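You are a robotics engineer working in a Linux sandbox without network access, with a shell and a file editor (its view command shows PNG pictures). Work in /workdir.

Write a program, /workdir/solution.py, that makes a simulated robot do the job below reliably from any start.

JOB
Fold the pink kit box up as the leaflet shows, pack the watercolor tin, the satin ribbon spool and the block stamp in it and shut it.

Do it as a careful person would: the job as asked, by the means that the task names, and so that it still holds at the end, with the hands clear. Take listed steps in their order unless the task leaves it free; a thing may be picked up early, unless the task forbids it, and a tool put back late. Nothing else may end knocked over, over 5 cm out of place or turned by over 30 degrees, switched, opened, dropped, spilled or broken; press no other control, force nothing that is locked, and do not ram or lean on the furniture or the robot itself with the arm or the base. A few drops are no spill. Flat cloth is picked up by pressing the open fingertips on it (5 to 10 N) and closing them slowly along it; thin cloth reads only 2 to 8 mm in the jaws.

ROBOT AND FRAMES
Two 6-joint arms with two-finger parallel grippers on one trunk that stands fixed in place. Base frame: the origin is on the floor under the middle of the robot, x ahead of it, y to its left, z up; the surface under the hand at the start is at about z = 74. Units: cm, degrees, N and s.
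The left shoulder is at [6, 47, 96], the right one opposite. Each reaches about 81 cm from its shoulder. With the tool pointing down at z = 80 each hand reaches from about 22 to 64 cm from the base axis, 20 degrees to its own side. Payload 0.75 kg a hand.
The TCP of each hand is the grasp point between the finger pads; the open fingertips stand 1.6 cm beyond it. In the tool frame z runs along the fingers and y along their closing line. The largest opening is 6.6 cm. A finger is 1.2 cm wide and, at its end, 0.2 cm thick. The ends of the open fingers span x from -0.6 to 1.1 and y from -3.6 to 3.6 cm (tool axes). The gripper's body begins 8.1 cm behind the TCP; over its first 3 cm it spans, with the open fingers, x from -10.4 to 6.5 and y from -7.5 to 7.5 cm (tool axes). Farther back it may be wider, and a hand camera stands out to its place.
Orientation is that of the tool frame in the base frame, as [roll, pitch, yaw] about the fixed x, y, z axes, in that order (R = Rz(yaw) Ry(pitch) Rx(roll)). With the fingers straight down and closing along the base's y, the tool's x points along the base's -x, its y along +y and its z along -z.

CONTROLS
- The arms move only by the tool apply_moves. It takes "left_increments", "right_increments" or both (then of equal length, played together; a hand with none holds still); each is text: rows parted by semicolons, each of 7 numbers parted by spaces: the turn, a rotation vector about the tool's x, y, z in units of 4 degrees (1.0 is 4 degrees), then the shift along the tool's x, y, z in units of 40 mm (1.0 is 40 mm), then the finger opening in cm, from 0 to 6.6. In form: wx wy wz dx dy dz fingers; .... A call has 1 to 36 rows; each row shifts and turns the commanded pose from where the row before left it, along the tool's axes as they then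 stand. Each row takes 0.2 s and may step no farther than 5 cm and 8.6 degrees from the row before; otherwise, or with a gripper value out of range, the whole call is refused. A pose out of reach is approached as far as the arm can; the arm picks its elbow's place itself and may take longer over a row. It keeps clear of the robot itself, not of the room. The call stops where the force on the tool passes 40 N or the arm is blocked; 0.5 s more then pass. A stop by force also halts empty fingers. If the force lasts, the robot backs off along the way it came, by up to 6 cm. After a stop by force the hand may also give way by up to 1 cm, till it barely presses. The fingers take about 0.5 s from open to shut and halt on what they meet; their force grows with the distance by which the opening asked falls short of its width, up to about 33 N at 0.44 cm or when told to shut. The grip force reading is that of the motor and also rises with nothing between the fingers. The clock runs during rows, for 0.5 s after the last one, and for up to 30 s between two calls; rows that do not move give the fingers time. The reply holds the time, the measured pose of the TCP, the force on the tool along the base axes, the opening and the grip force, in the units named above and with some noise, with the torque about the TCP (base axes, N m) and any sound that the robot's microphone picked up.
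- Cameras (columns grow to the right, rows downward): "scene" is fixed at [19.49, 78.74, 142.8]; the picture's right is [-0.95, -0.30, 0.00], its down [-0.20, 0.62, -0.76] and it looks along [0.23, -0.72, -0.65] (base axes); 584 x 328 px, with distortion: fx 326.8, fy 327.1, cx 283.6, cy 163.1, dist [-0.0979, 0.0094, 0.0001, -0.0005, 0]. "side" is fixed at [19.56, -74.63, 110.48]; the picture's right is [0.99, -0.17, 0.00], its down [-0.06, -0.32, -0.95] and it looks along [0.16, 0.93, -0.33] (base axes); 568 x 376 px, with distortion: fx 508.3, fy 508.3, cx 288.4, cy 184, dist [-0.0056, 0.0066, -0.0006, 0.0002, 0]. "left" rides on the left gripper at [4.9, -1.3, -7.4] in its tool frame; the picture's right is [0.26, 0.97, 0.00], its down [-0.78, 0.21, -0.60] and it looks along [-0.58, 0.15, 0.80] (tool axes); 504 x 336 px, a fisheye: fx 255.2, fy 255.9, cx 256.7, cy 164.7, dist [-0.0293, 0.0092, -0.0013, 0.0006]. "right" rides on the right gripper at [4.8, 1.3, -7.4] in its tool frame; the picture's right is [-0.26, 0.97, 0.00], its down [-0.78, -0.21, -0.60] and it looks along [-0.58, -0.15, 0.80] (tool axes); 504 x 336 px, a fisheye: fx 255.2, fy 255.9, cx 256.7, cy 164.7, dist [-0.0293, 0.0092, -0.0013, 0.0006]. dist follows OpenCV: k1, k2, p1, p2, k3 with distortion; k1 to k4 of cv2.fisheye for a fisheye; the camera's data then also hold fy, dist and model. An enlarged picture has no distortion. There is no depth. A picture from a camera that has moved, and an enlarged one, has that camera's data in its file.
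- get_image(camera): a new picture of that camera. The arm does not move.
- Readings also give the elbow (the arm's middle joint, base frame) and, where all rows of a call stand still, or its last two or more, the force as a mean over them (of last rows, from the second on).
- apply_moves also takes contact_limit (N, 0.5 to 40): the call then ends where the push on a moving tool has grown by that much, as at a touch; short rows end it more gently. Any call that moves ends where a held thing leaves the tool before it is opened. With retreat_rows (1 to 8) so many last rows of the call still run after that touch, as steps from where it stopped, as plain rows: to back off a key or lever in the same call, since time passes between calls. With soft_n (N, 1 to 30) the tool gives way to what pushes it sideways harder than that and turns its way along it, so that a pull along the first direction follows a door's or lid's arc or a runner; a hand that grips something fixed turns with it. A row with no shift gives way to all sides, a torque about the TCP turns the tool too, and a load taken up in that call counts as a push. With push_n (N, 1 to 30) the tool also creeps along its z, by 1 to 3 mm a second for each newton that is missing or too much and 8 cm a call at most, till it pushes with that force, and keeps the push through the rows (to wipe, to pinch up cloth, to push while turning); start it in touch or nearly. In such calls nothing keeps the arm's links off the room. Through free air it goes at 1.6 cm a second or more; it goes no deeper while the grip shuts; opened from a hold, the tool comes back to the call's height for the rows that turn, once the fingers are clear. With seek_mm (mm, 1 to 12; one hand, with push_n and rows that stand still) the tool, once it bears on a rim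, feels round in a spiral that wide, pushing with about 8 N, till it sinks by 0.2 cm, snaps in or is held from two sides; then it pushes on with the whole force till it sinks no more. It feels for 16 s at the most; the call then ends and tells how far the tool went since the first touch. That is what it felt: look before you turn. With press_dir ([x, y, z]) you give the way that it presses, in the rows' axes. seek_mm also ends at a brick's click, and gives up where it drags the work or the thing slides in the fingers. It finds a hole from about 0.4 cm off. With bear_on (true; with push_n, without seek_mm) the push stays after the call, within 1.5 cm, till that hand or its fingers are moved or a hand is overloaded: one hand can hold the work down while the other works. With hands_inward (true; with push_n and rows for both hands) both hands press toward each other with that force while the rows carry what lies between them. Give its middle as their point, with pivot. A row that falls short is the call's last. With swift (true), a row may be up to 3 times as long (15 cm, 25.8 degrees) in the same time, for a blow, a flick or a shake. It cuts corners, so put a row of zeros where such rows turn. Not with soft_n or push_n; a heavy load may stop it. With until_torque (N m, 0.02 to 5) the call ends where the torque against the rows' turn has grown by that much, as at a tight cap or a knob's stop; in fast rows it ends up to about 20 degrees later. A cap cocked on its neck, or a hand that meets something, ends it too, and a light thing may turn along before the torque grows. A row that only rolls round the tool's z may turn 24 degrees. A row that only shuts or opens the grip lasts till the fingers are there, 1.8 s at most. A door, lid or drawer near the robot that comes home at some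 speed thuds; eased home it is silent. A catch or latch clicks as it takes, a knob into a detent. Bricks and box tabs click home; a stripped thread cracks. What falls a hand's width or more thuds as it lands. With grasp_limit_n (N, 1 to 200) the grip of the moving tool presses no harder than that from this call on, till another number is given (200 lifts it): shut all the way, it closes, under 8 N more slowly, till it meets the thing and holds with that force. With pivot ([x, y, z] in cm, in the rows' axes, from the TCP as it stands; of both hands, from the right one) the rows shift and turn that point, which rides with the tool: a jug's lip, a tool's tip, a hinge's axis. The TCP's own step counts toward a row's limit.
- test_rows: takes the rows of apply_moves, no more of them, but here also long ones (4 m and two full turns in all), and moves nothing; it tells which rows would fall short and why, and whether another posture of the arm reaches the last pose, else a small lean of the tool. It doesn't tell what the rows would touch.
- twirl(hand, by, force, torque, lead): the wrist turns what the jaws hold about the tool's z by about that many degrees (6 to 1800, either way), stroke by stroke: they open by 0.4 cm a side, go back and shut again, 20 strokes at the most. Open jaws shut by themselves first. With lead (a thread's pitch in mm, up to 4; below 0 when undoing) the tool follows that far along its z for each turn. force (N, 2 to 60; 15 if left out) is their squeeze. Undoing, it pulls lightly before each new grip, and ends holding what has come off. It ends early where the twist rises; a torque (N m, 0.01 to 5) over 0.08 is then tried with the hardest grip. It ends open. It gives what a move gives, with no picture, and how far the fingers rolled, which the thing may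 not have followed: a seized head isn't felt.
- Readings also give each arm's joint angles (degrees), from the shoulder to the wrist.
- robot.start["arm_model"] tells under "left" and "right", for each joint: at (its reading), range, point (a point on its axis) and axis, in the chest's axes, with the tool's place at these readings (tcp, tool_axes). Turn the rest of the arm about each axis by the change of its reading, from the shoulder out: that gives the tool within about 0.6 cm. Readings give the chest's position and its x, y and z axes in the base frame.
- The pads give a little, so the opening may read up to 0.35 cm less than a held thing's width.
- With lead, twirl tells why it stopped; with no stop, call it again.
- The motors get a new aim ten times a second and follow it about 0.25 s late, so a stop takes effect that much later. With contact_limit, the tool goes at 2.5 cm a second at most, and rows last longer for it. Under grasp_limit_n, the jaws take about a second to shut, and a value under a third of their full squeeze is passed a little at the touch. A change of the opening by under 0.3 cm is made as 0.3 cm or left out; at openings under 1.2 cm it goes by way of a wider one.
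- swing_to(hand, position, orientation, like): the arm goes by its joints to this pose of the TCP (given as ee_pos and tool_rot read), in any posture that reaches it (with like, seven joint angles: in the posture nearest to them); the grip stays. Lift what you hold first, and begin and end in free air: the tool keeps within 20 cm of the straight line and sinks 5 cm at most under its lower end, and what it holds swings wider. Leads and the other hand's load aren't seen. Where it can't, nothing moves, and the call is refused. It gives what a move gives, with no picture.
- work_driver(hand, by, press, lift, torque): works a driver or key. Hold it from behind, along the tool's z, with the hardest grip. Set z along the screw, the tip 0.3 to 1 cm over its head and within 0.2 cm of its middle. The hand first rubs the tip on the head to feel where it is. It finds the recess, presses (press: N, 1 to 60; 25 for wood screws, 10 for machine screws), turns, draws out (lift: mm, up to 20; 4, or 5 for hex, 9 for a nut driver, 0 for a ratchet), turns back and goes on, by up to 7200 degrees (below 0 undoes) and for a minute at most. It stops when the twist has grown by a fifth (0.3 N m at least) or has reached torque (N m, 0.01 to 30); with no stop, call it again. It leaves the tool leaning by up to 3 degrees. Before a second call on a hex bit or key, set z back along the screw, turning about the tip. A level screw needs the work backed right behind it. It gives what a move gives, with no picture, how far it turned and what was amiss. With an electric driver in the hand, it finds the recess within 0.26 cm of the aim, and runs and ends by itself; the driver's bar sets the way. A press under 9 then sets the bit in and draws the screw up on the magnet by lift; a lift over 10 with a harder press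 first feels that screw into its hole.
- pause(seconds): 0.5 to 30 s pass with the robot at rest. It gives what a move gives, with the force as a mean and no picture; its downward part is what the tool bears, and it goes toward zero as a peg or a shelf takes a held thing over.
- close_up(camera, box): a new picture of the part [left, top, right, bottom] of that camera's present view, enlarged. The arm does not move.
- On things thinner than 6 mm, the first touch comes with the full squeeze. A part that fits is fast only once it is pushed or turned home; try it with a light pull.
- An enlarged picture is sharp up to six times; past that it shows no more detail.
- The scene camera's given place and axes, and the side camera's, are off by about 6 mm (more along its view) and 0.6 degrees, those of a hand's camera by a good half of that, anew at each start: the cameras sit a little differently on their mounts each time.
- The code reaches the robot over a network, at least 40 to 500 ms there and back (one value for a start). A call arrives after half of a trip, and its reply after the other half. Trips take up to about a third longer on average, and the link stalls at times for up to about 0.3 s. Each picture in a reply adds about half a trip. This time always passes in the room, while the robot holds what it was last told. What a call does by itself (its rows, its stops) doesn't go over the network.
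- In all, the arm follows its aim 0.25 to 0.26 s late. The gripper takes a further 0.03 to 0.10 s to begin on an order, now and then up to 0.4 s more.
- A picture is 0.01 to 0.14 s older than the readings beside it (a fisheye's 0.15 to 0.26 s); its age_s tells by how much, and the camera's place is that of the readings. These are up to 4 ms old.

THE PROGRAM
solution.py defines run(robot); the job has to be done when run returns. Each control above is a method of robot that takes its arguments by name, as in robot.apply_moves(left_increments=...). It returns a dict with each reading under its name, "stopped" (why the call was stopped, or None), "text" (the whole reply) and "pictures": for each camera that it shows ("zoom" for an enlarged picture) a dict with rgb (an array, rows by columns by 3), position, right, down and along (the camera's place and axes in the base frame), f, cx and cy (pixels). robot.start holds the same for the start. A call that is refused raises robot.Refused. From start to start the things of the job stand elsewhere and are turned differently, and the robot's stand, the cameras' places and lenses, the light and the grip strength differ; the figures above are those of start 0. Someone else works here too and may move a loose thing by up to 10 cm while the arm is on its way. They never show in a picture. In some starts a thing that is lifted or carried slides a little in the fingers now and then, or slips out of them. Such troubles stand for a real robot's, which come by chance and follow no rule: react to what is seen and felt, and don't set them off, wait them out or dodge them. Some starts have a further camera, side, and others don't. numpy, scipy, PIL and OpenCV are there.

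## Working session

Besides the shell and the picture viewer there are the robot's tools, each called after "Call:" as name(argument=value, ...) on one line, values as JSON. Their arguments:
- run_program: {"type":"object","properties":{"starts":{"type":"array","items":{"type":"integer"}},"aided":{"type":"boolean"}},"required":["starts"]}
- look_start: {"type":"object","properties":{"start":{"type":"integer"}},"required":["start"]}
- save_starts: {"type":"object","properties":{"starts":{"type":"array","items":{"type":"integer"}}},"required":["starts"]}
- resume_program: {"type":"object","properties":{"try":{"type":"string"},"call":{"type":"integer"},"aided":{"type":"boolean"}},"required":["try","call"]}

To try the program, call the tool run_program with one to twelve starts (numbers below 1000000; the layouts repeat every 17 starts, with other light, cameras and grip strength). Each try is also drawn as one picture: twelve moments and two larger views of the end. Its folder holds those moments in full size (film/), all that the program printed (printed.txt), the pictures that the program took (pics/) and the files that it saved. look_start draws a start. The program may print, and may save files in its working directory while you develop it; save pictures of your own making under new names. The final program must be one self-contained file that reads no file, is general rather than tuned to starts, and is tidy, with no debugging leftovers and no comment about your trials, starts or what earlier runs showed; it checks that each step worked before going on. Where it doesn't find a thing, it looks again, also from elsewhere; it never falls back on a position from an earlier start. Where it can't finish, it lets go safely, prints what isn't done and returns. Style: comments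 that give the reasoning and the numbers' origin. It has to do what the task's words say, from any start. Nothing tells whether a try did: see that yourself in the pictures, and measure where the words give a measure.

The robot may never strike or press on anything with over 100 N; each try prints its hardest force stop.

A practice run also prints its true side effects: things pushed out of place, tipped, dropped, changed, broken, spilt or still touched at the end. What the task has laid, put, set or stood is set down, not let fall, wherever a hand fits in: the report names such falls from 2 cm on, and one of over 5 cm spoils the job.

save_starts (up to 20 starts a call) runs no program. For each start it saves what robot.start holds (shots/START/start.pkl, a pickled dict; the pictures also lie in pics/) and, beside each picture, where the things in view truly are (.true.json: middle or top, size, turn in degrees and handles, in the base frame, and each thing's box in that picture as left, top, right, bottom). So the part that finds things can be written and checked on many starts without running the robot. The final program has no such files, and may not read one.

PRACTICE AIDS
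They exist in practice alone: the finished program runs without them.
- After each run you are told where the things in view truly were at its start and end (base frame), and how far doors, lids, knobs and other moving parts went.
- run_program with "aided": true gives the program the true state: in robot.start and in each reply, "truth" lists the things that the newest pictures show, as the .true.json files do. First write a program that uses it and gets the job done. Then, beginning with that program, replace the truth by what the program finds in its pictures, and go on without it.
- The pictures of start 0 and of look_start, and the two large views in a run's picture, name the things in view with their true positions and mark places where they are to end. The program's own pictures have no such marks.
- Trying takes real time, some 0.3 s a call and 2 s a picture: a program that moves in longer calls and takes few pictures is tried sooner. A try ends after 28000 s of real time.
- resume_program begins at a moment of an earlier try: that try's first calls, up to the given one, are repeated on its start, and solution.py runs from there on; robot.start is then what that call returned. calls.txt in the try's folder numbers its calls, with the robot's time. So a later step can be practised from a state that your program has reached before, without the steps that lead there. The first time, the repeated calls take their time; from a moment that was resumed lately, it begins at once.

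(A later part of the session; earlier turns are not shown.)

Call:
run_program(starts=[280,287,279,282,241,272,297,304,292,294,295,301], aided=true)

```text
start 280: the program ran to its end; ended at 649 s after 358 calls; force stops 6, the hardest at 40 N; side effects: none; picture: runs/101_start280/film.png
truly, at the start (base frame, cm): pink kit box middle [44.2, 10.5, 74.1], turned -7.0 degrees; watercolor tin middle [56.1, -33.9, 74.8], turned -48.0 degrees; pink kit box inside top [44.2, 10.7, 74.3], turned -7.0 degrees; satin ribbon spool middle [58.5, -19.9, 74.8], turned -115.0 degrees; block stamp middle [41.5, -21.3, 74.8], turned 42.0 degrees; pink kit box left side middle [32.4, 12.0, 74.1], turned to -0.0 degrees (shut 90.0, open 0.0); pink kit box left front ear middle [31.1, 1.9, 74.1], turned to -0.0 degrees (shut 90.0, open 0.0); pink kit box front wall middle [42.8, -0.2, 74.1], turned to -0.0 degrees (shut 90.0, open 0.0); pink kit box wall top middle [42.3, -3.7, 74.1], turned to -0.0 degrees (shut 90.0, open 0.0); pink kit box left back ear middle [33.8, 22.2, 74.1], turned to 0.0 degrees (shut 90.0, open 0.0); pink kit box inner wall middle [41.9, -7.1, 74.1], turned to -0.0 degrees (shut 90.0, open 0.0); pink kit box back wall middle [45.5, 21.3, 74.1], turned to -0.0 degrees (shut 90.0, open 0.0); pink kit box right side middle [55.9, 9.0, 74.1], turned to -0.0 degrees (shut 90.0, open 0.0); pink kit box right front ear middle [54.5, -1.2, 74.1], turned to -0.0 degrees (shut 90.0, open 0.0); pink kit box right back ear middle [57.2, 19.2, 74.1], turned to 0.0 degrees (shut 90.0, open 0.0); pink kit box left lid wing middle [36.4, 33.2, 74.1], turned to 0.0 degrees (shut 90.0, open 0.0)
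truly, at the end (base frame, cm): pink kit box middle [40.6, 8.0, 74.2], turned -3.0 degrees; watercolor tin middle [56.1, -33.9, 74.8], turned -48.0 degrees; pink kit box inside top [40.6, 8.2, 74.3], turned -3.0 degrees; satin ribbon spool middle [58.5, -19.9, 74.8], turned -115.0 degrees; block stamp middle [47.3, -24.3, 74.8], turned 29.0 degrees; pink kit box left lid wing middle [31.2, 30.1, 74.2], turned to 0.0 degrees (shut 90.0, open 0.0); pink kit box lid middle [41.8, 29.1, 74.1], turned to 0.0 degrees (shut 90.0, open 0.0); pink kit box left back ear middle [29.6, 18.9, 75.1], turned to 0.0 degrees (shut 90.0, open 0.0); pink kit box back wall middle [41.2, 18.8, 74.2], turned to -0.0 degrees (shut 90.0, open 0.0); pink kit box lid flap middle [42.3, 38.9, 74.2], turned to 0.0 degrees (shut 90.0, open 0.0); pink kit box inner wall middle [39.7, -9.7, 74.2], turned to 0.0 degrees (shut 90.0, open 0.0); pink kit box wall top middle [39.8, -6.3, 74.2], turned to -0.0 degrees (shut 90.0, open 0.0); pink kit box right lid wing middle [52.4, 28.9, 74.2], turned to 0.0 degrees (shut 90.0, open 0.0); pink kit box left side middle [29.0, 8.7, 75.1], turned to 17.6 degrees (shut 90.0, open 0.0); pink kit box right back ear middle [52.8, 17.6, 75.0], turned to 0.0 degrees (shut 90.0, open 0.0); pink kit box left front ear middle [28.4, -1.6, 75.1], turned to 0.0 degrees (shut 90.0, open 0.0)
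truly, parts that move: pink kit box left side turns from 90 (shut) to 0 (open) degrees: -0 at the start, -0 to 40.6 on the way, 17.6 at the end; pink kit box left front ear turns from 90 (shut) to 0 (open) degrees: -0 at the start, -0 to -0 on the way, 0 at the end; pink kit box front wall turns from 90 (shut) to 0 (open) degrees: -0 at the start, -0 to 0.5 on the way, 0.5 at the end; pink kit box wall top turns from 90 (shut) to 0 (open) degrees: -0 at the start, -0.1 to -0 on the way, -0 at the end; pink kit box left back ear turns from 90 (shut) to 0 (open) degrees: 0 at the start, 0 to 0 on the way, 0 at the end; pink kit box inner wall turns from 90 (shut) to 0 (open) degrees: -0 at the start, -0 to -0 on the way, 0 at the end; pink kit box back wall turns from 90 (shut) to 0 (open) degrees: -0 at the start, -0 to -0 on the way, -0 at the end; pink kit box right side turns from 90 (shut) to 0 (open) degrees: -0 at the start, -0 to 38.6 on the way, 16.4 at the end

start 287: the program ran to its end; ended at 989 s after 449 calls; force stops 0; side effects: none; picture: runs/101_start287/film.png
truly, at the start (base frame, cm): pink kit box middle [46.7, 5.1, 74.1], turned -16.0 degrees; watercolor tin middle [39.4, -32.2, 74.8], turned -132.0 degrees; pink kit box inside top [46.7, 5.3, 74.3], turned -16.0 degrees; satin ribbon spool middle [33.2, -20.2, 74.8], turned 98.0 degrees; block stamp middle [57.3, -24.4, 74.8], turned 31.0 degrees; pink kit box left side middle [35.3, 8.4, 74.1], turned to -0.0 degrees (shut 90.0, open 0.0); pink kit box left front ear middle [32.5, -1.4, 74.1], turned to -0.0 degrees (shut 90.0, open 0.0); pink kit box left back ear middle [38.2, 18.3, 74.1], turned to 0.0 degrees (shut 90.0, open 0.0); pink kit box front wall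 middle [43.6, -5.3, 74.1], turned to -0.0 degrees (shut 90.0, open 0.0); pink kit box inner wall middle [41.7, -11.9, 74.1], turned to -0.0 degrees (shut 90.0, open 0.0); pink kit box wall top middle [42.6, -8.6, 74.1], turned to -0.0 degrees (shut 90.0, open 0.0); pink kit box back wall middle [49.7, 15.5, 74.1], turned to -0.0 degrees (shut 90.0, open 0.0); pink kit box left lid wing middle [42.5, 28.7, 74.1], turned to 0.0 degrees (shut 90.0, open 0.0); pink kit box right side middle [58.0, 1.8, 74.1], turned to -0.0 degrees (shut 90.0, open 0.0); pink kit box right front ear middle [55.1, -8.0, 74.1], turned to -0.0 degrees (shut 90.0, open 0.0); pink kit box lid middle [52.6, 25.4, 74.1], turned to 0.0 degrees (shut 90.0, open 0.0)
truly, at the end (base frame, cm): pink kit box middle [39.9, -3.9, 74.1], turned 0.0 degrees; watercolor tin middle [37.1, -3.9, 75.1], turned -90.0 degrees; pink kit box inside top [39.8, -3.7, 74.3], turned 0.0 degrees; satin ribbon spool middle [42.8, -0.3, 75.1], turned 169.0 degrees; pink kit box wall top middle [39.9, -11.3, 80.4], turned to 93.1 degrees (shut 90.0, open 0.0); pink kit box front wall middle [39.9, -11.6, 77.3], turned to 89.6 degrees (shut 90.0, open 0.0); pink kit box inner wall middle [39.9, -10.9, 77.3], turned to 86.2 degrees (shut 90.0, open 0.0); pink kit box lid flap middle [39.9, -10.4, 77.6], turned to 87.2 degrees (shut 90.0, open 0.0); pink kit box lid middle [39.8, -3.2, 80.4], turned to 92.7 degrees (shut 90.0, open 0.0); pink kit box left lid wing middle [31.9, -3.6, 78.0], turned to 95.8 degrees (shut 90.0, open 0.0); pink kit box left side middle [31.2, -4.0, 77.3], turned to 90.8 degrees (shut 90.0, open 0.0); pink kit box right lid wing middle [48.0, -3.5, 78.0], turned to 91.8 degrees (shut 90.0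, open 0.0); pink kit box right side middle [48.5, -3.9, 77.3], turned to 90.1 degrees (shut 90.0, open 0.0); pink kit box left back ear middle [34.1, 3.4, 77.3], turned to 89.5 degrees (shut 90.0, open 0.0); pink kit box back wall middle [39.8, 3.8, 77.3], turned to 88.1 degrees (shut 90.0, open 0.0); pink kit box right back ear middle [45.5, 3.5, 77.3], turned to 89.5 degrees (shut 90.0, open 0.0)
truly, parts that move: pink kit box left side turns from 90 (shut) to 0 (open) degrees: -0 at the start, -0 to 159.7 on the way, 90.8 at the end; pink kit box left front ear turns from 90 (shut) to 0 (open) degrees: -0 at the start, -73.5 to 154.4 on the way, 89.6 at the end; pink kit box left back ear turns from 90 (shut) to 0 (open) degrees: 0 at the start, -73.5 to 151.3 on the way, 89.5 at the end; pink kit box front wall turns from 90 (shut) to 0 (open) degrees: -0 at the start, -0.1 to 90.4 on the way, 89.6 at the end; pink kit box inner wall turns from 90 (shut) to 0 (open) degrees: -0 at the start, -0 to 109.8 on the way, 86.2 at the end; pink kit box wall top turns from 90 (shut) to 0 (open) degrees: -0 at the start, -0 to 96.9 on the way, 93.1 at the end; pink kit box back wall turns from 90 (shut) to 0 (open) degrees: -0 at the start, -1.9 to 90.4 on the way, 88.1 at the end; pink kit box left lid wing turns from 90 (shut) to 0 (open) degrees: 0 at the start, 0 to 162.4 on the way, 95.8 at the end

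start 279: the program ran to its end; ended at 918 s after 418 calls; force stops 0; side effects: none; picture: runs/101_start279/film.png
truly, at the start (base frame, cm): pink kit box middle [41.5, 5.9, 74.1], turned 18.0 degrees; watercolor tin middle [62.1, -23.8, 74.8], turned 171.0 degrees; pink kit box inside top [41.4, 6.0, 74.3], turned 18.0 degrees; satin ribbon spool middle [41.2, -23.2, 74.8], turned 92.0 degrees; block stamp middle [38.3, -32.3, 74.8], turned -90.0 degrees; pink kit box left side middle [30.2, 2.2, 74.1], turned to -0.0 degrees (shut 90.0, open 0.0); pink kit box left front ear middle [33.4, -7.6, 74.1], turned to -0.0 degrees (shut 90.0, open 0.0); pink kit box front wall middle [44.8, -4.4, 74.1], turned to -0.0 degrees (shut 90.0, open 0.0); pink kit box left back ear middle [27.1, 12.0, 74.1], turned to 0.0 degrees (shut 90.0, open 0.0); pink kit box back wall middle [38.1, 16.2, 74.1], turned to -0.0 degrees (shut 90.0, open 0.0); pink kit box wall top middle [45.9, -7.8, 74.1], turned to -0.0 degrees (shut 90.0, open 0.0); pink kit box inner wall middle [47.0, -11.0, 74.1], turned to -0.0 degrees (shut 90.0, open 0.0); pink kit box right side middle [52.7, 9.5, 74.1], turned to -0.0 degrees (shut 90.0, open 0.0); pink kit box right front ear middle [55.9, -0.3, 74.1], turned to -0.0 degrees (shut 90.0, open 0.0); pink kit box right back ear middle [49.5, 19.3, 74.1], turned to 0.0 degrees (shut 90.0, open 0.0); pink kit box left lid wing middle [24.8, 23.0, 74.1], turned to 0.0 degrees (shut 90.0, open 0.0)
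truly, at the end (base frame, cm): pink kit box middle [39.4, -3.5, 74.1], turned 1.0 degrees; watercolor tin middle [36.9, -3.4, 75.1], turned -88.0 degrees; pink kit box inside top [39.4, -3.3, 74.3], turned 1.0 degrees; satin ribbon spool middle [42.2, 0.0, 75.1], turned 164.0 degrees; block stamp middle [42.7, -6.2, 75.1], turned -89.0 degrees; pink kit box wall top middle [39.5, -10.9, 80.5], turned to 87.3 degrees (shut 90.0, open 0.0); pink kit box left front ear middle [33.9, -10.9, 77.3], turned to 89.6 degrees (shut 90.0, open 0.0); pink kit box front wall middle [39.5, -11.2, 77.3], turned to 89.6 degrees (shut 90.0, open 0.0); pink kit box inner wall middle [39.5, -10.5, 77.4], turned to 92.0 degrees (shut 90.0, open 0.0); pink kit box lid flap middle [39.5, -10.0, 77.4], turned to 86.8 degrees (shut 90.0, open 0.0); pink kit box right front ear middle [45.2, -10.8, 77.2], turned to 89.6 degrees (shut 90.0, open 0.0); pink kit box lid middle [39.4, -2.8, 80.3], turned to 93.2 degrees (shut 90.0, open 0.0); pink kit box left lid wing middle [31.4, -3.2, 77.9], turned to 95.4 degrees (shut 90.0, open 0.0); pink kit box left side middle [30.8, -3.6, 77.3], turned to 90.9 degrees (shut 90.0, open 0.0); pink kit box right lid wing middle [47.3, -3.0, 77.9], turned to 97.4 degrees (shut 90.0, open 0.0); pink kit box right side middle [48.0, -3.4, 77.3], turned to 91.1 degrees (shut 90.0, open 0.0)
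truly, parts that move: pink kit box left side turns from 90 (shut) to 0 (open) degrees: -0 at the start, -0 to 160 on the way, 90.9 at the end; pink kit box left front ear turns from 90 (shut) to 0 (open) degrees: -0 at the start, -74.6 to 153.4 on the way, 89.6 at the end; pink kit box front wall turns from 90 (shut) to 0 (open) degrees: -0 at the start, -0.1 to 90.5 on the way, 89.6 at the end; pink kit box left back ear turns from 90 (shut) to 0 (open) degrees: 0 at the start, -74.4 to 152.6 on the way, 89.5 at the end; pink kit box back wall turns from 90 (shut) to 0 (open) degrees: -0 at the start, -1.9 to 90.4 on the way, 88.1 at the end; pink kit box wall top turns from 90 (shut) to 0 (open) degrees: -0 at the start, -0 to 97.2 on the way, 87.3 at the end; pink kit box inner wall turns from 90 (shut) to 0 (open) degrees: -0 at the start, -0 to 109.3 on the way, 92 at the end; pink kit box right side turns from 90 (shut) to 0 (open) degrees: -0 at the start, -0 to 160.7 on the way, 91.1 at the end

start 282: the program ran to its end; ended at 989 s after 471 calls; force stops 0; side effects: none; picture: runs/101_start282/film.png
truly, at the start (base frame, cm): pink kit box middle [41.7, 11.7, 74.1], turned -2.0 degrees; watercolor tin middle [53.8, -24.9, 74.8], turned -170.0 degrees; pink kit box inside top [41.7, 11.9, 74.3], turned -2.0 degrees; satin ribbon spool middle [57.9, -10.7, 74.8], turned 66.0 degrees; block stamp middle [38.1, -21.1, 74.8], turned -156.0 degrees; pink kit box left side middle [29.9, 12.1, 74.1], turned to -0.0 degrees (shut 90.0, open 0.0); pink kit box left front ear middle [29.6, 1.8, 74.1], turned to -0.0 degrees (shut 90.0, open 0.0); pink kit box front wall middle [41.4, 0.9, 74.1], turned to -0.0 degrees (shut 90.0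, open 0.0); pink kit box wall top middle [41.3, -2.6, 74.1], turned to -0.0 degrees (shut 90.0, open 0.0); pink kit box left back ear middle [30.2, 22.3, 74.1], turned to 0.0 degrees (shut 90.0, open 0.0); pink kit box back wall middle [42.0, 22.6, 74.1], turned to -0.0 degrees (shut 90.0, open 0.0); pink kit box inner wall middle [41.2, -6.0, 74.1], turned to -0.0 degrees (shut 90.0, open 0.0); pink kit box right side middle [53.5, 11.4, 74.1], turned to -0.0 degrees (shut 90.0, open 0.0); pink kit box right front ear middle [53.2, 1.1, 74.1], turned to -0.0 degrees (shut 90.0, open 0.0); pink kit box right back ear middle [53.8, 21.7, 74.1], turned to 0.0 degrees (shut 90.0, open 0.0); pink kit box left lid wing middle [31.7, 33.5, 74.1], turned to 0.0 degrees (shut 90.0, open 0.0)
truly, at the end (base frame, cm): pink kit box middle [38.1, -4.8, 74.1], turned -3.0 degrees; pink kit box wall top middle [37.7, -12.2, 80.5], turned to 89.4 degrees (shut 90.0, open 0.0); pink kit box front wall middle [37.7, -12.5, 77.3], turned to 89.6 degrees (shut 90.0, open 0.0); pink kit box lid flap middle [37.8, -11.4, 77.8], turned to 88.0 degrees (shut 90.0, open 0.0); pink kit box inner wall middle [37.7, -11.8, 77.3], turned to 89.9 degrees (shut 90.0, open 0.0); pink kit box lid middle [38.1, -4.1, 80.5], turned to 91.9 degrees (shut 90.0, open 0.0); pink kit box left lid wing middle [30.1, -4.1, 78.1], turned to 96.3 degrees (shut 90.0, open 0.0); pink kit box left side middle [29.5, -4.4, 77.3], turned to 91.1 degrees (shut 90.0, open 0.0); pink kit box right lid wing middle [46.1, -4.9, 78.1], turned to 94.9 degrees (shut 90.0, open 0.0); pink kit box right side middle [46.6, -5.2, 77.3], turned to 90.9 degrees (shut 90.0, open 0.0); pink kit box left back ear middle [32.8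, 2.8, 77.2], turned to 89.5 degrees (shut 90.0, open 0.0); pink kit box back wall middle [38.4, 2.9, 77.3], turned to 88.0 degrees (shut 90.0, open 0.0)
truly, parts that move: pink kit box left side turns from 90 (shut) to 0 (open) degrees: -0 at the start, -0.1 to 159.4 on the way, 91.1 at the end; pink kit box left front ear turns from 90 (shut) to 0 (open) degrees: -0 at the start, -72.5 to 156.3 on the way, 89.6 at the end; pink kit box front wall turns from 90 (shut) to 0 (open) degrees: -0 at the start, -0.1 to 90.5 on the way, 89.6 at the end; pink kit box wall top turns from 90 (shut) to 0 (open) degrees: -0 at the start, -0 to 97.4 on the way, 89.4 at the end; pink kit box left back ear turns from 90 (shut) to 0 (open) degrees: 0 at the start, -72.5 to 151.9 on the way, 89.5 at the end; pink kit box back wall turns from 90 (shut) to 0 (open) degrees: -0 at the start, -1.8 to 90.4 on the way, 88 at the end; pink kit box inner wall turns from 90 (shut) to 0 (open) degrees: -0 at the start, -0 to 109.8 on the way, 89.9 at the end; pink kit box right side turns from 90 (shut) to 0 (open) degrees: -0 at the start, -0 to 160.7 on the way, 90.9 at the end

start 241: the program ran to its end; ended at 1124 s after 551 calls; force stops 0; side effects: none; picture: runs/101_start241/film.png
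truly, at the start (base frame, cm): pink kit box middle [39.8, 20.8, 74.1], turned -6.0 degrees; watercolor tin middle [38.8, -8.4, 74.8], turned 122.0 degrees; pink kit box inside top [39.8, 20.9, 74.3], turned -6.0 degrees; satin ribbon spool middle [57.6, -9.4, 74.8], turned -13.0 degrees; block stamp middle [33.0, -29.0, 74.8], turned 132.0 degrees; pink kit box front wall middle [38.7, 10.0, 74.1], turned to -0.0 degrees (shut 90.0, open 0.0); pink kit box wall top middle [38.3, 6.5, 74.1], turned to -0.0 degrees (shut 90.0, open 0.0); pink kit box left side middle [28.1, 22.0, 74.1], turned to -0.0 degrees (shut 90.0, open 0.0); pink kit box left front ear middle [27.0, 11.8, 74.1], turned to -0.0 degrees (shut 90.0, open 0.0); pink kit box inner wall middle [37.9, 3.1, 74.1], turned to -0.0 degrees (shut 90.0, open 0.0); pink kit box right side middle [51.6, 19.5, 74.1], turned to -0.0 degrees (shut 90.0, open 0.0); pink kit box right front ear middle [50.5, 9.3, 74.1], turned to -0.0 degrees (shut 90.0, open 0.0); pink kit box back wall middle [41.0, 31.5, 74.1], turned to -0.0 degrees (shut 90.0, open 0.0); pink kit box left back ear middle [29.2, 32.2, 74.1], turned to 0.0 degrees (shut 90.0, open 0.0); pink kit box right back ear middle [52.6, 29.7, 74.1], turned to 0.0 degrees (shut 90.0, open 0.0); pink kit box lid middle [42.0, 41.8, 74.1], turned to 0.0 degrees (shut 90.0, open 0.0)
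truly, at the end (base frame, cm): pink kit box middle [38.6, -3.5, 74.1], turned 0.0 degrees; watercolor tin middle [36.1, -3.4, 75.1], turned 90.0 degrees; satin ribbon spool middle [41.6, 0.1, 75.1], turned 57.0 degrees; block stamp middle [41.5, -6.4, 75.1], turned -90.0 degrees; pink kit box wall top middle [38.6, -10.8, 80.5], turned to 86.3 degrees (shut 90.0, open 0.0); pink kit box front wall middle [38.6, -11.2, 77.3], turned to 89.6 degrees (shut 90.0, open 0.0); pink kit box inner wall middle [38.6, -10.4, 77.4], turned to 93.0 degrees (shut 90.0, open 0.0); pink kit box lid flap middle [38.6, -10.0, 77.7], turned to 87.7 degrees (shut 90.0, open 0.0); pink kit box lid middle [38.6, -2.8, 80.4], turned to 92.2 degrees (shut 90.0, open 0.0); pink kit box left lid wing middle [30.7, -3.1, 78.0], turned to 95.4 degrees (shut 90.0, open 0.0); pink kit box left side middle [30.0, -3.5, 77.3], turned to 90.7 degrees (shut 90.0, open 0.0); pink kit box right lid wing middle [46.7, -3.1, 78.0], turned to 92.6 degrees (shut 90.0, open 0.0); pink kit box right side middle [47.3, -3.5, 77.3], turned to 90.6 degrees (shut 90.0, open 0.0); pink kit box back wall middle [38.6, 4.3, 77.3], turned to 88.0 degrees (shut 90.0, open 0.0); pink kit box right back ear middle [44.3, 3.9, 77.3], turned to 89.5 degrees (shut 90.0, open 0.0); box leaflet middle [72.2, 17.9, 87.3], turned -96.0 degrees
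truly, parts that move: pink kit box front wall turns from 90 (shut) to 0 (open) degrees: -0 at the start, -0.1 to 90.5 on the way, 89.6 at the end; pink kit box wall top turns from 90 (shut) to 0 (open) degrees: -0 at the start, -0 to 97.3 on the way, 86.3 at the end; pink kit box left side turns from 90 (shut) to 0 (open) degrees: -0 at the start, -0 to 160.3 on the way, 90.7 at the end; pink kit box left front ear turns from 90 (shut) to 0 (open) degrees: -0 at the start, -75.3 to 154.4 on the way, 89.6 at the end; pink kit box inner wall turns from 90 (shut) to 0 (open) degrees: -0 at the start, -0 to 110 on the way, 93 at the end; pink kit box right side turns from 90 (shut) to 0 (open) degrees: -0 at the start, -0 to 160.7 on the way, 90.6 at the end; pink kit box right front ear turns from 90 (shut) to 0 (open) degrees: -0 at the start, -76.8 to 154.7 on the way, 89.8 at the end; pink kit box back wall turns from 90 (shut) to 0 (open) degrees: -0 at the start, -1.9 to 90.4 on the way, 88 at the end

start 272: the program ran to its end; ended at 968 s after 418 calls; force stops 0; side effects: none; picture: runs/101_start272/film.png
truly, at the start (base frame, cm): pink kit box middle [34.3, 12.3, 74.1], turned 0.0 degrees; watercolor tin middle [30.4, -16.0, 74.8], turned 59.0 degrees; pink kit box inside top [34.3, 12.5, 74.3], turned 0.0 degrees; satin ribbon spool middle [50.9, -9.7, 74.8], turned -133.0 degrees; block stamp middle [52.4, -24.3, 74.8], turned -85.0 degrees; pink kit box back wall middle [34.3, 23.1, 74.1], turned to -0.0 degrees (shut 90.0, open 0.0); pink kit box left side middle [22.5, 12.3, 74.1], turned to -0.0 degrees (shut 90.0, open 0.0); pink kit box left back ear middle [22.5, 22.6, 74.1], turned to 0.0 degrees (shut 90.0,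 open 0.0); pink kit box front wall middle [34.3, 1.5, 74.1], turned to -0.0 degrees (shut 90.0, open 0.0); pink kit box inner wall middle [34.3, -5.5, 74.1], turned to -0.0 degrees (shut 90.0, open 0.0); pink kit box right side middle [46.1, 12.3, 74.1], turned to -0.0 degrees (shut 90.0, open 0.0); pink kit box left front ear middle [22.5, 2.0, 74.1], turned to -0.0 degrees (shut 90.0, open 0.0); pink kit box right back ear middle [46.1, 22.6, 74.1], turned to 0.0 degrees (shut 90.0, open 0.0); pink kit box wall top middle [34.3, -2.0, 74.1], turned to -0.0 degrees (shut 90.0, open 0.0); pink kit box right front ear middle [46.1, 2.0, 74.1], turned to -0.0 degrees (shut 90.0, open 0.0); pink kit box lid middle [34.3, 33.4, 74.1], turned to -0.0 degrees (shut 90.0, open 0.0)
truly, at the end (base frame, cm): pink kit box middle [39.5, -3.3, 74.1], turned 1.0 degrees; watercolor tin middle [37.0, -3.2, 75.1], turned 92.0 degrees; pink kit box inside top [39.5, -3.2, 74.3], turned 1.0 degrees; satin ribbon spool middle [42.3, 0.1, 75.1], turned -63.0 degrees; block stamp middle [42.9, -5.9, 75.1], turned -89.0 degrees; pink kit box wall top middle [39.6, -10.7, 80.5], turned to 83.7 degrees (shut 90.0, open 0.0); pink kit box left front ear middle [34.0, -10.8, 77.2], turned to 89.6 degrees (shut 90.0, open 0.0); pink kit box front wall middle [39.6, -11.0, 77.3], turned to 89.6 degrees (shut 90.0, open 0.0); pink kit box lid flap middle [39.6, -9.9, 77.8], turned to 88.1 degrees (shut 90.0, open 0.0); pink kit box inner wall middle [39.6, -10.3, 77.4], turned to 95.7 degrees (shut 90.0, open 0.0); pink kit box right front ear middle [45.3, -10.5, 77.3], turned to 89.6 degrees (shut 90.0, open 0.0); pink kit box lid middle [39.4, -2.6, 80.5], turned to 91.8 degrees (shut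 90.0, open 0.0); pink kit box left lid wing middle [31.5, -3.2, 78.1], turned to 95.0 degrees (shut 90.0, open 0.0); pink kit box left side middle [30.9, -3.5, 77.3], turned to 91.1 degrees (shut 90.0, open 0.0); pink kit box right lid wing middle [47.5, -2.8, 78.1], turned to 94.5 degrees (shut 90.0, open 0.0); pink kit box right side middle [48.1, -3.1, 77.3], turned to 90.2 degrees (shut 90.0, open 0.0)
truly, parts that move: pink kit box back wall turns from 90 (shut) to 0 (open) degrees: -0 at the start, -1.9 to 90.4 on the way, 88 at the end; pink kit box left side turns from 90 (shut) to 0 (open) degrees: -0 at the start, -0 to 159.5 on the way, 91.1 at the end; pink kit box left back ear turns from 90 (shut) to 0 (open) degrees: 0 at the start, -73 to 151.6 on the way, 89.5 at the end; pink kit box front wall turns from 90 (shut) to 0 (open) degrees: -0 at the start, -0.1 to 90.5 on the way, 89.6 at the end; pink kit box inner wall turns from 90 (shut) to 0 (open) degrees: -0 at the start, -0 to 110.5 on the way, 95.7 at the end; pink kit box right side turns from 90 (shut) to 0 (open) degrees: -0 at the start, -0 to 160.4 on the way, 90.2 at the end; pink kit box left front ear turns from 90 (shut) to 0 (open) degrees: -0 at the start, -73 to 152.3 on the way, 89.6 at the end; pink kit box right back ear turns from 90 (shut) to 0 (open) degrees: 0 at the start, -74.6 to 152.9 on the way, 89.5 at the end

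start 297: the program ran to its end; ended at 1098 s after 439 calls; force stops 0; side effects: none; picture: runs/101_start297/film.png
truly, at the start (base frame, cm): pink kit box middle [44.2, 10.5, 74.1], turned -7.0 degrees; watercolor tin middle [56.2, -33.8, 74.8], turned -48.0 degrees; pink kit box inside top [44.2, 10.7, 74.3], turned -7.0 degrees; satin ribbon spool middle [58.5, -19.9, 74.8], turned -115.0 degrees; block stamp middle [41.5, -21.3, 74.8], turned 42.0 degrees; pink kit box left side middle [32.4, 12.1, 74.1], turned to -0.0 degrees (shut 90.0, open 0.0); pink kit box left front ear middle [31.1, 1.9, 74.1], turned to -0.0 degrees (shut 90.0, open 0.0); pink kit box front wall middle [42.8, -0.2, 74.1], turned to -0.0 degrees (shut 90.0, open 0.0); pink kit box wall top middle [42.3, -3.7, 74.1], turned to -0.0 degrees (shut 90.0, open 0.0); pink kit box inner wall middle [41.9, -7.1, 74.1], turned to -0.0 degrees (shut 90.0, open 0.0); pink kit box left back ear middle [33.8, 22.2, 74.1], turned to 0.0 degrees (shut 90.0, open 0.0); pink kit box back wall middle [45.5, 21.3, 74.1], turned to -0.0 degrees (shut 90.0, open 0.0); pink kit box right side middle [55.9, 9.0, 74.1], turned to -0.0 degrees (shut 90.0, open 0.0); pink kit box right front ear middle [54.5, -1.2, 74.1], turned to -0.0 degrees (shut 90.0, open 0.0); pink kit box right back ear middle [57.2, 19.2, 74.1], turned to 0.0 degrees (shut 90.0, open 0.0); pink kit box left lid wing middle [36.4, 33.2, 74.1], turned to 0.0 degrees (shut 90.0, open 0.0)
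truly, at the end (base frame, cm): pink kit box middle [39.1, -4.0, 74.1], turned 1.0 degrees; watercolor tin middle [36.2, -3.8, 75.1], turned 90.0 degrees; pink kit box inside top [39.1, -3.8, 74.3], turned 1.0 degrees; satin ribbon spool middle [41.9, 0.1, 75.1], turned -44.0 degrees; block stamp middle [42.1, -6.1, 75.1], turned 91.0 degrees; pink kit box wall top middle [39.2, -11.4, 80.5], turned to 81.4 degrees (shut 90.0, open 0.0); pink kit box left front ear middle [33.5, -11.4, 77.3], turned to 89.6 degrees (shut 90.0, open 0.0); pink kit box front wall middle [39.2, -11.7, 77.3], turned to 89.6 degrees (shut 90.0, open 0.0); pink kit box inner wall middle [39.2, -11.0, 77.4], turned to 97.9 degrees (shut 90.0, open 0.0); pink kit box lid flap middle [39.2, -10.5, 77.6], turned to 87.5 degrees (shut 90.0, open 0.0); pink kit box right front ear middle [44.8, -11.3, 77.2], turned to 89.6 degrees (shut 90.0, open 0.0); pink kit box lid middle [39.1, -3.3, 80.4], turned to 92.4 degrees (shut 90.0, open 0.0); pink kit box left lid wing middle [31.1, -3.7, 78.0], turned to 95.6 degrees (shut 90.0, open 0.0); pink kit box left side middle [30.5, -4.1, 77.3], turned to 90.6 degrees (shut 90.0, open 0.0); pink kit box right lid wing middle [46.9, -3.6, 78.0], turned to 99.8 degrees (shut 90.0, open 0.0); pink kit box right side middle [47.7, -3.9, 77.3], turned to 91.1 degrees (shut 90.0, open 0.0)
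truly, parts that move: pink kit box left side turns from 90 (shut) to 0 (open) degrees: -0 at the start, -0.1 to 159.5 on the way, 90.6 at the end; pink kit box left front ear turns from 90 (shut) to 0 (open) degrees: -0 at the start, -72.9 to 151.4 on the way, 89.6 at the end; pink kit box front wall turns from 90 (shut) to 0 (open) degrees: -0 at the start, -0.1 to 90.4 on the way, 89.6 at the end; pink kit box wall top turns from 90 (shut) to 0 (open) degrees: -0 at the start, -0.1 to 97.1 on the way, 81.4 at the end; pink kit box inner wall turns from 90 (shut) to 0 (open) degrees: -0 at the start, -0 to 110.3 on the way, 97.9 at the end; pink kit box left back ear turns from 90 (shut) to 0 (open) degrees: 0 at the start, -72.9 to 154.8 on the way, 89.5 at the end; pink kit box back wall turns from 90 (shut) to 0 (open) degrees: -0 at the start, -1.9 to 90.4 on the way, 88 at the end; pink kit box right side turns from 90 (shut) to 0 (open) degrees: -0 at the start, -0 to 160.7 on the way, 91.1 at the end

start 304: the program ran to its end; ended at 1151 s after 466 calls; force stops 0; side effects: none; picture: runs/101_start304/film.png
truly, at the start (base frame, cm): pink kit box middle [46.7, 5.1, 74.1], turned -16.0 degrees; watercolor tin middle [39.4, -32.2, 74.8], turned -132.0 degrees; pink kit box inside top [46.7, 5.3, 74.3], turned -16.0 degrees; satin ribbon spool middle [33.2, -20.2, 74.8], turned 98.0 degrees; block stamp middle [57.3, -24.4, 74.8], turned 31.0 degrees; pink kit box left side middle [35.3, 8.4, 74.1], turned to -0.0 degrees (shut 90.0, open 0.0); pink kit box left back ear middle [38.2, 18.3, 74.1], turned to 0.0 degrees (shut 90.0, open 0.0); pink kit box left front ear middle [32.5, -1.4, 74.1], turned to -0.0 degrees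 (shut 90.0, open 0.0); pink kit box back wall middle [49.7, 15.5, 74.1], turned to -0.0 degrees (shut 90.0, open 0.0); pink kit box front wall middle [43.6, -5.3, 74.1], turned to -0.0 degrees (shut 90.0, open 0.0); pink kit box wall top middle [42.6, -8.6, 74.1], turned to -0.0 degrees (shut 90.0, open 0.0); pink kit box left lid wing middle [42.5, 28.7, 74.1], turned to 0.0 degrees (shut 90.0, open 0.0); pink kit box inner wall middle [41.7, -11.9, 74.1], turned to -0.0 degrees (shut 90.0, open 0.0); pink kit box lid middle [52.6, 25.4, 74.1], turned to 0.0 degrees (shut 90.0, open 0.0); pink kit box right side middle [58.0, 1.8, 74.1], turned to -0.0 degrees (shut 90.0, open 0.0); pink kit box right back ear middle [60.9, 11.7, 74.1], turned to 0.0 degrees (shut 90.0, open 0.0)
truly, at the end (base frame, cm): pink kit box middle [39.5, -4.2, 74.1], turned 1.0 degrees; watercolor tin middle [37.0, -3.9, 75.1], turned -89.0 degrees; pink kit box inside top [39.5, -4.0, 74.3], turned 1.0 degrees; satin ribbon spool middle [42.4, -0.7, 75.1], turned 168.0 degrees; block stamp middle [42.6, -6.9, 75.1], turned 91.0 degrees; pink kit box wall top middle [39.6, -11.5, 80.5], turned to 82.5 degrees (shut 90.0, open 0.0); pink kit box left front ear middle [33.9, -11.6, 77.2], turned to 89.6 degrees (shut 90.0, open 0.0); pink kit box front wall middle [39.6, -11.9, 77.3], turned to 89.6 degrees (shut 90.0, open 0.0); pink kit box inner wall middle [39.6, -11.2, 77.4], turned to 96.8 degrees (shut 90.0, open 0.0); pink kit box lid flap middle [39.6, -10.7, 77.7], turned to 87.6 degrees (shut 90.0, open 0.0); pink kit box right front ear middle [45.2, -11.5, 77.2], turned to 89.6 degrees (shut 90.0, open 0.0); pink kit box lid middle [39.5, -3.5, 80.4], turned to 92.3 degrees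 (shut 90.0, open 0.0); pink kit box left lid wing middle [31.5, -3.9, 78.0], turned to 94.9 degrees (shut 90.0, open 0.0); pink kit box left side middle [30.9, -4.3, 77.3], turned to 91.2 degrees (shut 90.0, open 0.0); pink kit box right lid wing middle [47.5, -3.8, 78.0], turned to 94.0 degrees (shut 90.0, open 0.0); pink kit box right side middle [48.1, -4.1, 77.3], turned to 91.0 degrees (shut 90.0, open 0.0)
truly, parts that move: pink kit box left side turns from 90 (shut) to 0 (open) degrees: -0 at the start, -0 to 159.8 on the way, 91.2 at the end; pink kit box left back ear turns from 90 (shut) to 0 (open) degrees: 0 at the start, -73.9 to 152.7 on the way, 89.5 at the end; pink kit box left front ear turns from 90 (shut) to 0 (open) degrees: -0 at the start, -73.9 to 153.1 on the way, 89.6 at the end; pink kit box back wall turns from 90 (shut) to 0 (open) degrees: -0 at the start, -1.9 to 90.4 on the way, 88 at the end; pink kit box front wall turns from 90 (shut) to 0 (open) degrees: -0 at the start, -0.8 to 90.4 on the way, 89.6 at the end; pink kit box wall top turns from 90 (shut) to 0 (open) degrees: -0 at the start, -0.3 to 97.3 on the way, 82.5 at the end; pink kit box left lid wing turns from 90 (shut) to 0 (open) degrees: 0 at the start, 0 to 161.1 on the way, 94.9 at the end; pink kit box inner wall turns from 90 (shut) to 0 (open) degrees: -0 at the start, -0 to 110.5 on the way, 96.8 at the end

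start 292: the program ran to its end; ended at 933 s after 427 calls; force stops 0; side effects: none; picture: runs/101_start292/film.png
truly, at the start (base frame, cm): pink kit box middle [39.8, 20.7, 74.1], turned -6.0 degrees; watercolor tin middle [38.8, -8.5, 74.8], turned 122.0 degrees; pink kit box inside top [39.8, 20.9, 74.3], turned -6.0 degrees; satin ribbon spool middle [57.6, -9.4, 74.8], turned -13.0 degrees; block stamp middle [33.0, -29.0, 74.8], turned 132.0 degrees; pink kit box inner wall middle [38.0, 3.1, 74.1], turned to -0.0 degrees (shut 90.0, open 0.0); pink kit box front wall middle [38.7, 10.0, 74.1], turned to -0.0 degrees (shut 90.0, open 0.0); pink kit box left front ear middle [27.0, 11.8, 74.1], turned to -0.0 degrees (shut 90.0, open 0.0); pink kit box wall top middle [38.3, 6.5, 74.1], turned to -0.0 degrees (shut 90.0, open 0.0); pink kit box left side middle [28.1, 22.0, 74.1], turned to -0.0 degrees (shut 90.0, open 0.0); pink kit box right front ear middle [50.5, 9.3, 74.1], turned to -0.0 degrees (shut 90.0, open 0.0); pink kit box right side middle [51.6, 19.5, 74.1], turned to -0.0 degrees (shut 90.0, open 0.0); pink kit box left back ear middle [29.2, 32.2, 74.1], turned to 0.0 degrees (shut 90.0, open 0.0); pink kit box back wall middle [41.0, 31.5, 74.1], turned to -0.0 degrees (shut 90.0, open 0.0); pink kit box right back ear middle [52.6, 29.7, 74.1], turned to 0.0 degrees (shut 90.0, open 0.0); pink kit box lid middle [42.1, 41.7, 74.1], turned to 0.0 degrees (shut 90.0, open 0.0)
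truly, at the end (base frame, cm): pink kit box middle [38.6, -3.7, 74.1], turned 1.0 degrees; watercolor tin middle [35.9, -3.7, 75.1], turned 90.0 degrees; pink kit box inside top [38.6, -3.5, 74.3], turned 1.0 degrees; satin ribbon spool middle [41.5, -0.3, 75.1], turned 57.0 degrees; block stamp middle [41.6, -6.7, 75.1], turned -89.0 degrees; pink kit box wall top middle [38.7, -11.0, 80.5], turned to 84.2 degrees (shut 90.0, open 0.0); pink kit box left front ear middle [33.0, -11.1, 77.3], turned to 89.6 degrees (shut 90.0, open 0.0); pink kit box front wall middle [38.7, -11.4, 77.3], turned to 89.6 degrees (shut 90.0, open 0.0); pink kit box inner wall middle [38.7, -10.7, 77.4], turned to 95.1 degrees (shut 90.0, open 0.0); pink kit box lid flap middle [38.7, -10.2, 77.5], turned to 87.0 degrees (shut 90.0, open 0.0); pink kit box right front ear middle [44.3, -11.0, 77.2], turned to 89.6 degrees (shut 90.0, open 0.0); pink kit box lid middle [38.6, -3.0, 80.3], turned to 92.9 degrees (shut 90.0, open 0.0); pink kit box left lid wing middle [30.6, -3.4, 77.9], turned to 94.1 degrees (shut 90.0, open 0.0); pink kit box left side middle [30.0, -3.8, 77.3], turned to 90.2 degrees (shut 90.0, open 0.0); pink kit box right lid wing middle [46.5, -3.2, 78.0], turned to 96.3 degrees (shut 90.0, open 0.0); pink kit box right side middle [47.2, -3.6, 77.3], turned to 91.2 degrees (shut 90.0, open 0.0)
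truly, parts that move: pink kit box inner wall turns from 90 (shut) to 0 (open) degrees: -0 at the start, -0 to 110.1 on the way, 95.1 at the end; pink kit box front wall turns from 90 (shut) to 0 (open) degrees: -0 at the start, -0.1 to 90.4 on the way, 89.6 at the end; pink kit box left front ear turns from 90 (shut) to 0 (open) degrees: -0 at the start, -71.6 to 152.3 on the way, 89.6 at the end; pink kit box wall top turns from 90 (shut) to 0 (open) degrees: -0 at the start, -0 to 97.3 on the way, 84.2 at the end; pink kit box left side turns from 90 (shut) to 0 (open) degrees: -0 at the start, -0 to 159.1 on the way, 90.2 at the end; pink kit box right front ear turns from 90 (shut) to 0 (open) degrees: -0 at the start, -76.5 to 152 on the way, 89.6 at the end; pink kit box right side turns from 90 (shut) to 0 (open) degrees: -0 at the start, -0 to 160.6 on the way, 91.2 at the end; pink kit box left back ear turns from 90 (shut) to 0 (open) degrees: 0 at the start, -71.5 to 149.3 on the way, 89.5 at the end

start 294: the program ran to its end; ended at 1107 s after 510 calls; force stops 0; side effects: none; picture: runs/101_start294/film.png
truly, at the start (base frame, cm): pink kit box middle [38.0, 11.0, 74.1], turned 1.0 degrees; watercolor tin middle [38.4, -21.9, 74.8], turned 172.0 degrees; pink kit box inside top [38.0, 11.2, 74.3], turned 1.0 degrees; satin ribbon spool middle [53.6, -11.0, 74.8], turned -19.0 degrees; block stamp middle [56.0, -22.8, 74.8], turned -151.0 degrees; pink kit box inner wall middle [38.3, -6.8, 74.1], turned to -0.0 degrees (shut 90.0, open 0.0); pink kit box left side middle [26.2, 10.8, 74.1], turned to -0.0 degrees (shut 90.0, open 0.0); pink kit box wall top middle [38.3, -3.3, 74.1], turned to -0.0 degrees (shut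 90.0, open 0.0); pink kit box left front ear middle [26.4, 0.5, 74.1], turned to -0.0 degrees (shut 90.0, open 0.0); pink kit box left back ear middle [26.0, 21.0, 74.1], turned to 0.0 degrees (shut 90.0, open 0.0); pink kit box front wall middle [38.2, 0.2, 74.1], turned to -0.0 degrees (shut 90.0, open 0.0); pink kit box back wall middle [37.8, 21.8, 74.1], turned to -0.0 degrees (shut 90.0, open 0.0); pink kit box right front ear middle [50.0, 1.0, 74.1], turned to -0.0 degrees (shut 90.0, open 0.0); pink kit box left lid wing middle [27.0, 32.3, 74.1], turned to 0.0 degrees (shut 90.0, open 0.0); pink kit box right side middle [49.8, 11.2, 74.1], turned to -0.0 degrees (shut 90.0, open 0.0); pink kit box lid middle [37.6, 32.1, 74.1], turned to 0.0 degrees (shut 90.0, open 0.0)
truly, at the end (base frame, cm): pink kit box middle [39.0, -3.6, 74.1], turned 1.0 degrees; watercolor tin middle [36.0, -3.8, 75.1], turned -89.0 degrees; pink kit box inside top [39.0, -3.5, 74.3], turned 1.0 degrees; satin ribbon spool middle [41.6, -0.4, 75.1], turned 52.0 degrees; block stamp middle [41.9, -6.5, 75.1], turned -89.0 degrees; pink kit box wall top middle [39.1, -11.0, 80.5], turned to 82.5 degrees (shut 90.0, open 0.0); pink kit box left front ear middle [33.4, -11.1, 77.3], turned to 89.6 degrees (shut 90.0, open 0.0); pink kit box front wall middle [39.1, -11.3, 77.3], turned to 89.6 degrees (shut 90.0, open 0.0); pink kit box lid flap middle [39.1, -10.2, 77.8], turned to 88.1 degrees (shut 90.0, open 0.0); pink kit box inner wall middle [39.1, -10.6, 77.4], turned to 96.8 degrees (shut 90.0, open 0.0); pink kit box right front ear middle [44.7, -10.9, 77.2], turned to 89.6 degrees (shut 90.0, open 0.0); pink kit box lid middle [39.0, -2.9, 80.5], turned to 91.7 degrees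 (shut 90.0, open 0.0); pink kit box left lid wing middle [31.0, -3.4, 78.1], turned to 95.3 degrees (shut 90.0, open 0.0); pink kit box left side middle [30.4, -3.8, 77.3], turned to 90.7 degrees (shut 90.0, open 0.0); pink kit box right lid wing middle [46.7, -3.2, 78.1], turned to 100.6 degrees (shut 90.0, open 0.0); pink kit box right side middle [47.5, -3.5, 77.3], turned to 91.2 degrees (shut 90.0, open 0.0)
truly, parts that move: pink kit box inner wall turns from 90 (shut) to 0 (open) degrees: -0 at the start, -0 to 110.8 on the way, 96.8 at the end; pink kit box left side turns from 90 (shut) to 0 (open) degrees: -0 at the start, -0 to 159.7 on the way, 90.7 at the end; pink kit box wall top turns from 90 (shut) to 0 (open) degrees: -0 at the start, -0.1 to 97.3 on the way, 82.5 at the end; pink kit box left front ear turns from 90 (shut) to 0 (open) degrees: -0 at the start, -73.6 to 154 on the way, 89.6 at the end; pink kit box left back ear turns from 90 (shut) to 0 (open) degrees: 0 at the start, -73.5 to 150.1 on the way, 89.5 at the end; pink kit box front wall turns from 90 (shut) to 0 (open) degrees: -0 at the start, -0.1 to 90.5 on the way, 89.6 at the end; pink kit box back wall turns from 90 (shut) to 0 (open) degrees: -0 at the start, -2 to 90.4 on the way, 88 at the end; pink kit box right front ear turns from 90 (shut) to 0 (open) degrees: -0 at the start, -76.2 to 152.3 on the way, 89.6 at the end

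start 295: the program ran to its end; ended at 1313 s after 539 calls; force stops 0; side effects: none; picture: runs/101_start295/film.png
truly, at the start (base frame, cm): pink kit box middle [44.5, 13.3, 74.1], turned 38.0 degrees; watercolor tin middle [35.5, -18.0, 74.8], turned 17.0 degrees; pink kit box inside top [44.4, 13.4, 74.3], turned 38.0 degrees; satin ribbon spool middle [49.9, -14.1, 74.8], turned -163.0 degrees; block stamp middle [47.7, -23.1, 74.8], turned 162.0 degrees; pink kit box left side middle [35.2, 6.0, 74.1], turned to -0.0 degrees (shut 90.0, open 0.0); pink kit box left back ear middle [28.9, 14.1, 74.1], turned to 0.0 degrees (shut 90.0, open 0.0); pink kit box back wall middle [37.8, 21.8, 74.1], turned to -0.0 degrees (shut 90.0, open 0.0); pink kit box left front ear middle [41.5, -2.1, 74.1], turned to -0.0 degrees (shut 90.0, open 0.0); pink kit box left lid wing middle [22.9, 23.7, 74.1], turned to 0.0 degrees (shut 90.0, open 0.0); pink kit box front wall middle [51.1, 4.8, 74.1], turned to -0.0 degrees (shut 90.0, open 0.0); pink kit box lid middle [31.5, 29.9, 74.1], turned to -0.0 degrees (shut 90.0, open 0.0); pink kit box wall top middle [53.3, 2.0, 74.1], turned to -0.0 degrees (shut 90.0, open 0.0); pink kit box right side middle [53.8, 20.6, 74.1], turned to -0.0 degrees (shut 90.0, open 0.0); pink kit box right back ear middle [47.5, 28.6, 74.1], turned to 0.0 degrees (shut 90.0, open 0.0); pink kit box inner wall middle [55.4, -0.7, 74.1], turned to -0.0 degrees (shut 90.0, open 0.0)
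truly, at the end (base frame, cm): pink kit box middle [38.4, -4.2, 74.1], turned 0.0 degrees; watercolor tin middle [35.8, -4.0, 75.1], turned 89.0 degrees; pink kit box inside top [38.4, -4.0, 74.3], turned 0.0 degrees; satin ribbon spool middle [41.4, -1.0, 75.1], turned -125.0 degrees; block stamp middle [41.9, -6.9, 75.1], turned -90.0 degrees; pink kit box wall top middle [38.4, -11.5, 80.5], turned to 85.0 degrees (shut 90.0, open 0.0); pink kit box front wall middle [38.4, -11.8, 77.3], turned to 89.6 degrees (shut 90.0, open 0.0); pink kit box inner wall middle [38.4, -11.1, 77.4], turned to 94.3 degrees (shut 90.0, open 0.0); pink kit box lid flap middle [38.4, -10.7, 77.5], turned to 86.8 degrees (shut 90.0, open 0.0); pink kit box lid middle [38.4, -3.4, 80.3], turned to 93.1 degrees (shut 90.0, open 0.0); pink kit box left lid wing middle [30.4, -3.8, 77.9], turned to 95.4 degrees (shut 90.0, open 0.0); pink kit box left side middle [29.8, -4.2, 77.3], turned to 91.2 degrees (shut 90.0, open 0.0); pink kit box right lid wing middle [46.5, -3.7, 77.9], turned to 93.3 degrees (shut 90.0, open 0.0); pink kit box right side middle [47.0, -4.1, 77.3], turned to 90.9 degrees (shut 90.0, open 0.0); pink kit box left back ear middle [32.7, 3.2, 77.2], turned to 89.5 degrees (shut 90.0, open 0.0); pink kit box back wall middle [38.4, 3.6, 77.3], turned to 88.1 degrees (shut 90.0, open 0.0)
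truly, parts that move: pink kit box left side turns from 90 (shut) to 0 (open) degrees: -0 at the start, -0 to 159.7 on the way, 91.2 at the end; pink kit box left back ear turns from 90 (shut) to 0 (open) degrees: 0 at the start, -73.3 to 151.9 on the way, 89.5 at the end; pink kit box back wall turns from 90 (shut) to 0 (open) degrees: -0 at the start, -1.9 to 90.4 on the way, 88.1 at the end; pink kit box left front ear turns from 90 (shut) to 0 (open) degrees: -0 at the start, -73.3 to 156.6 on the way, 89.6 at the end; pink kit box left lid wing turns from 90 (shut) to 0 (open) degrees: 0 at the start, 0 to 161.5 on the way, 95.4 at the end; pink kit box front wall turns from 90 (shut) to 0 (open) degrees: -0 at the start, -0 to 90.6 on the way, 89.6 at the end; pink kit box lid turns from 90 (shut) to 0 (open) degrees: -0 at the start, -1.4 to 93.1 on the way, 93.1 at the end; pink kit box wall top turns from 90 (shut) to 0 (open) degrees: -0 at the start, -0 to 97.4 on the way, 85 at the end

start 301: the program ran to its end; ended at 996 s after 425 calls; force stops 0; side effects: none; picture: runs/101_start301/film.png
truly, at the start (base frame, cm): pink kit box middle [39.3, 3.6, 74.1], turned 22.0 degrees; watercolor tin middle [32.8, -27.0, 74.8], turned -84.0 degrees; pink kit box inside top [39.2, 3.8, 74.3], turned 22.0 degrees; satin ribbon spool middle [48.8, -31.2, 74.8], turned -88.0 degrees; block stamp middle [56.1, -22.3, 74.8], turned -140.0 degrees; pink kit box back wall middle [35.1, 13.6, 74.1], turned to -0.0 degrees (shut 90.0, open 0.0); pink kit box left side middle [28.3, -0.9, 74.1], turned to -0.0 degrees (shut 90.0, open 0.0); pink kit box left back ear middle [24.4, 8.6, 74.1], turned to 0.0 degrees (shut 90.0, open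 0.0); pink kit box front wall middle [43.4, -6.4, 74.1], turned to -0.0 degrees (shut 90.0, open 0.0); pink kit box right side middle [50.2, 8.1, 74.1], turned to -0.0 degrees (shut 90.0, open 0.0); pink kit box left front ear middle [32.3, -10.4, 74.1], turned to -0.0 degrees (shut 90.0, open 0.0); pink kit box right back ear middle [46.3, 17.6, 74.1], turned to 0.0 degrees (shut 90.0, open 0.0); pink kit box lid middle [31.2, 23.1, 74.1], turned to -0.0 degrees (shut 90.0, open 0.0); pink kit box wall top middle [44.7, -9.6, 74.1], turned to -0.0 degrees (shut 90.0, open 0.0); pink kit box left lid wing middle [21.3, 19.4, 74.1], turned to 0.0 degrees (shut 90.0, open 0.0); pink kit box right front ear middle [54.1, -1.4, 74.1], turned to -0.0 degrees (shut 90.0, open 0.0)
truly, at the end (base frame, cm): pink kit box middle [39.1, -3.8, 74.1], turned 1.0 degrees; watercolor tin middle [36.4, -3.8, 75.1], turned -89.0 degrees; pink kit box inside top [39.1, -3.6, 74.3], turned 1.0 degrees; satin ribbon spool middle [41.9, -0.2, 75.1], turned -16.0 degrees; block stamp middle [42.3, -6.5, 75.1], turned -89.0 degrees; pink kit box wall top middle [39.2, -11.1, 80.5], turned to 82.6 degrees (shut 90.0, open 0.0); pink kit box left front ear middle [33.5, -11.2, 77.3], turned to 89.6 degrees (shut 90.0, open 0.0); pink kit box front wall middle [39.2, -11.5, 77.3], turned to 89.6 degrees (shut 90.0, open 0.0); pink kit box inner wall middle [39.2, -10.8, 77.4], turned to 96.7 degrees (shut 90.0, open 0.0); pink kit box lid flap middle [39.2, -10.3, 77.7], turned to 87.7 degrees (shut 90.0, open 0.0); pink kit box right front ear middle [44.8, -11.0, 77.2], turned to 89.6 degrees (shut 90.0, open 0.0); pink kit box lid middle [39.1, -3.1, 80.4], turned to 92.2 degrees (shut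 90.0, open 0.0); pink kit box left lid wing middle [31.1, -3.5, 78.0], turned to 95.3 degrees (shut 90.0, open 0.0); pink kit box left side middle [30.5, -3.9, 77.3], turned to 90.7 degrees (shut 90.0, open 0.0); pink kit box right lid wing middle [47.0, -3.3, 78.1], turned to 97.3 degrees (shut 90.0, open 0.0); pink kit box right side middle [47.7, -3.7, 77.3], turned to 91.1 degrees (shut 90.0, open 0.0)
truly, parts that move: pink kit box back wall turns from 90 (shut) to 0 (open) degrees: -0 at the start, -1.9 to 90.4 on the way, 88 at the end; pink kit box left side turns from 90 (shut) to 0 (open) degrees: -0 at the start, -0 to 160 on the way, 90.7 at the end; pink kit box left back ear turns from 90 (shut) to 0 (open) degrees: 0 at the start, -74.1 to 151.3 on the way, 89.5 at the end; pink kit box front wall turns from 90 (shut) to 0 (open) degrees: -0 at the start, -0.1 to 90.4 on the way, 89.6 at the end; pink kit box right side turns from 90 (shut) to 0 (open) degrees: -0 at the start, -0 to 160.9 on the way, 91.1 at the end; pink kit box left front ear turns from 90 (shut) to 0 (open) degrees: -0 at the start, -74.5 to 149.6 on the way, 89.6 at the end; pink kit box right back ear turns from 90 (shut) to 0 (open) degrees: 0 at the start, -77 to 154 on the way, 89.5 at the end; pink kit box lid turns from 90 (shut) to 0 (open) degrees: -0 at the start, -1.2 to 92.2 on the way, 92.2 at the end
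```

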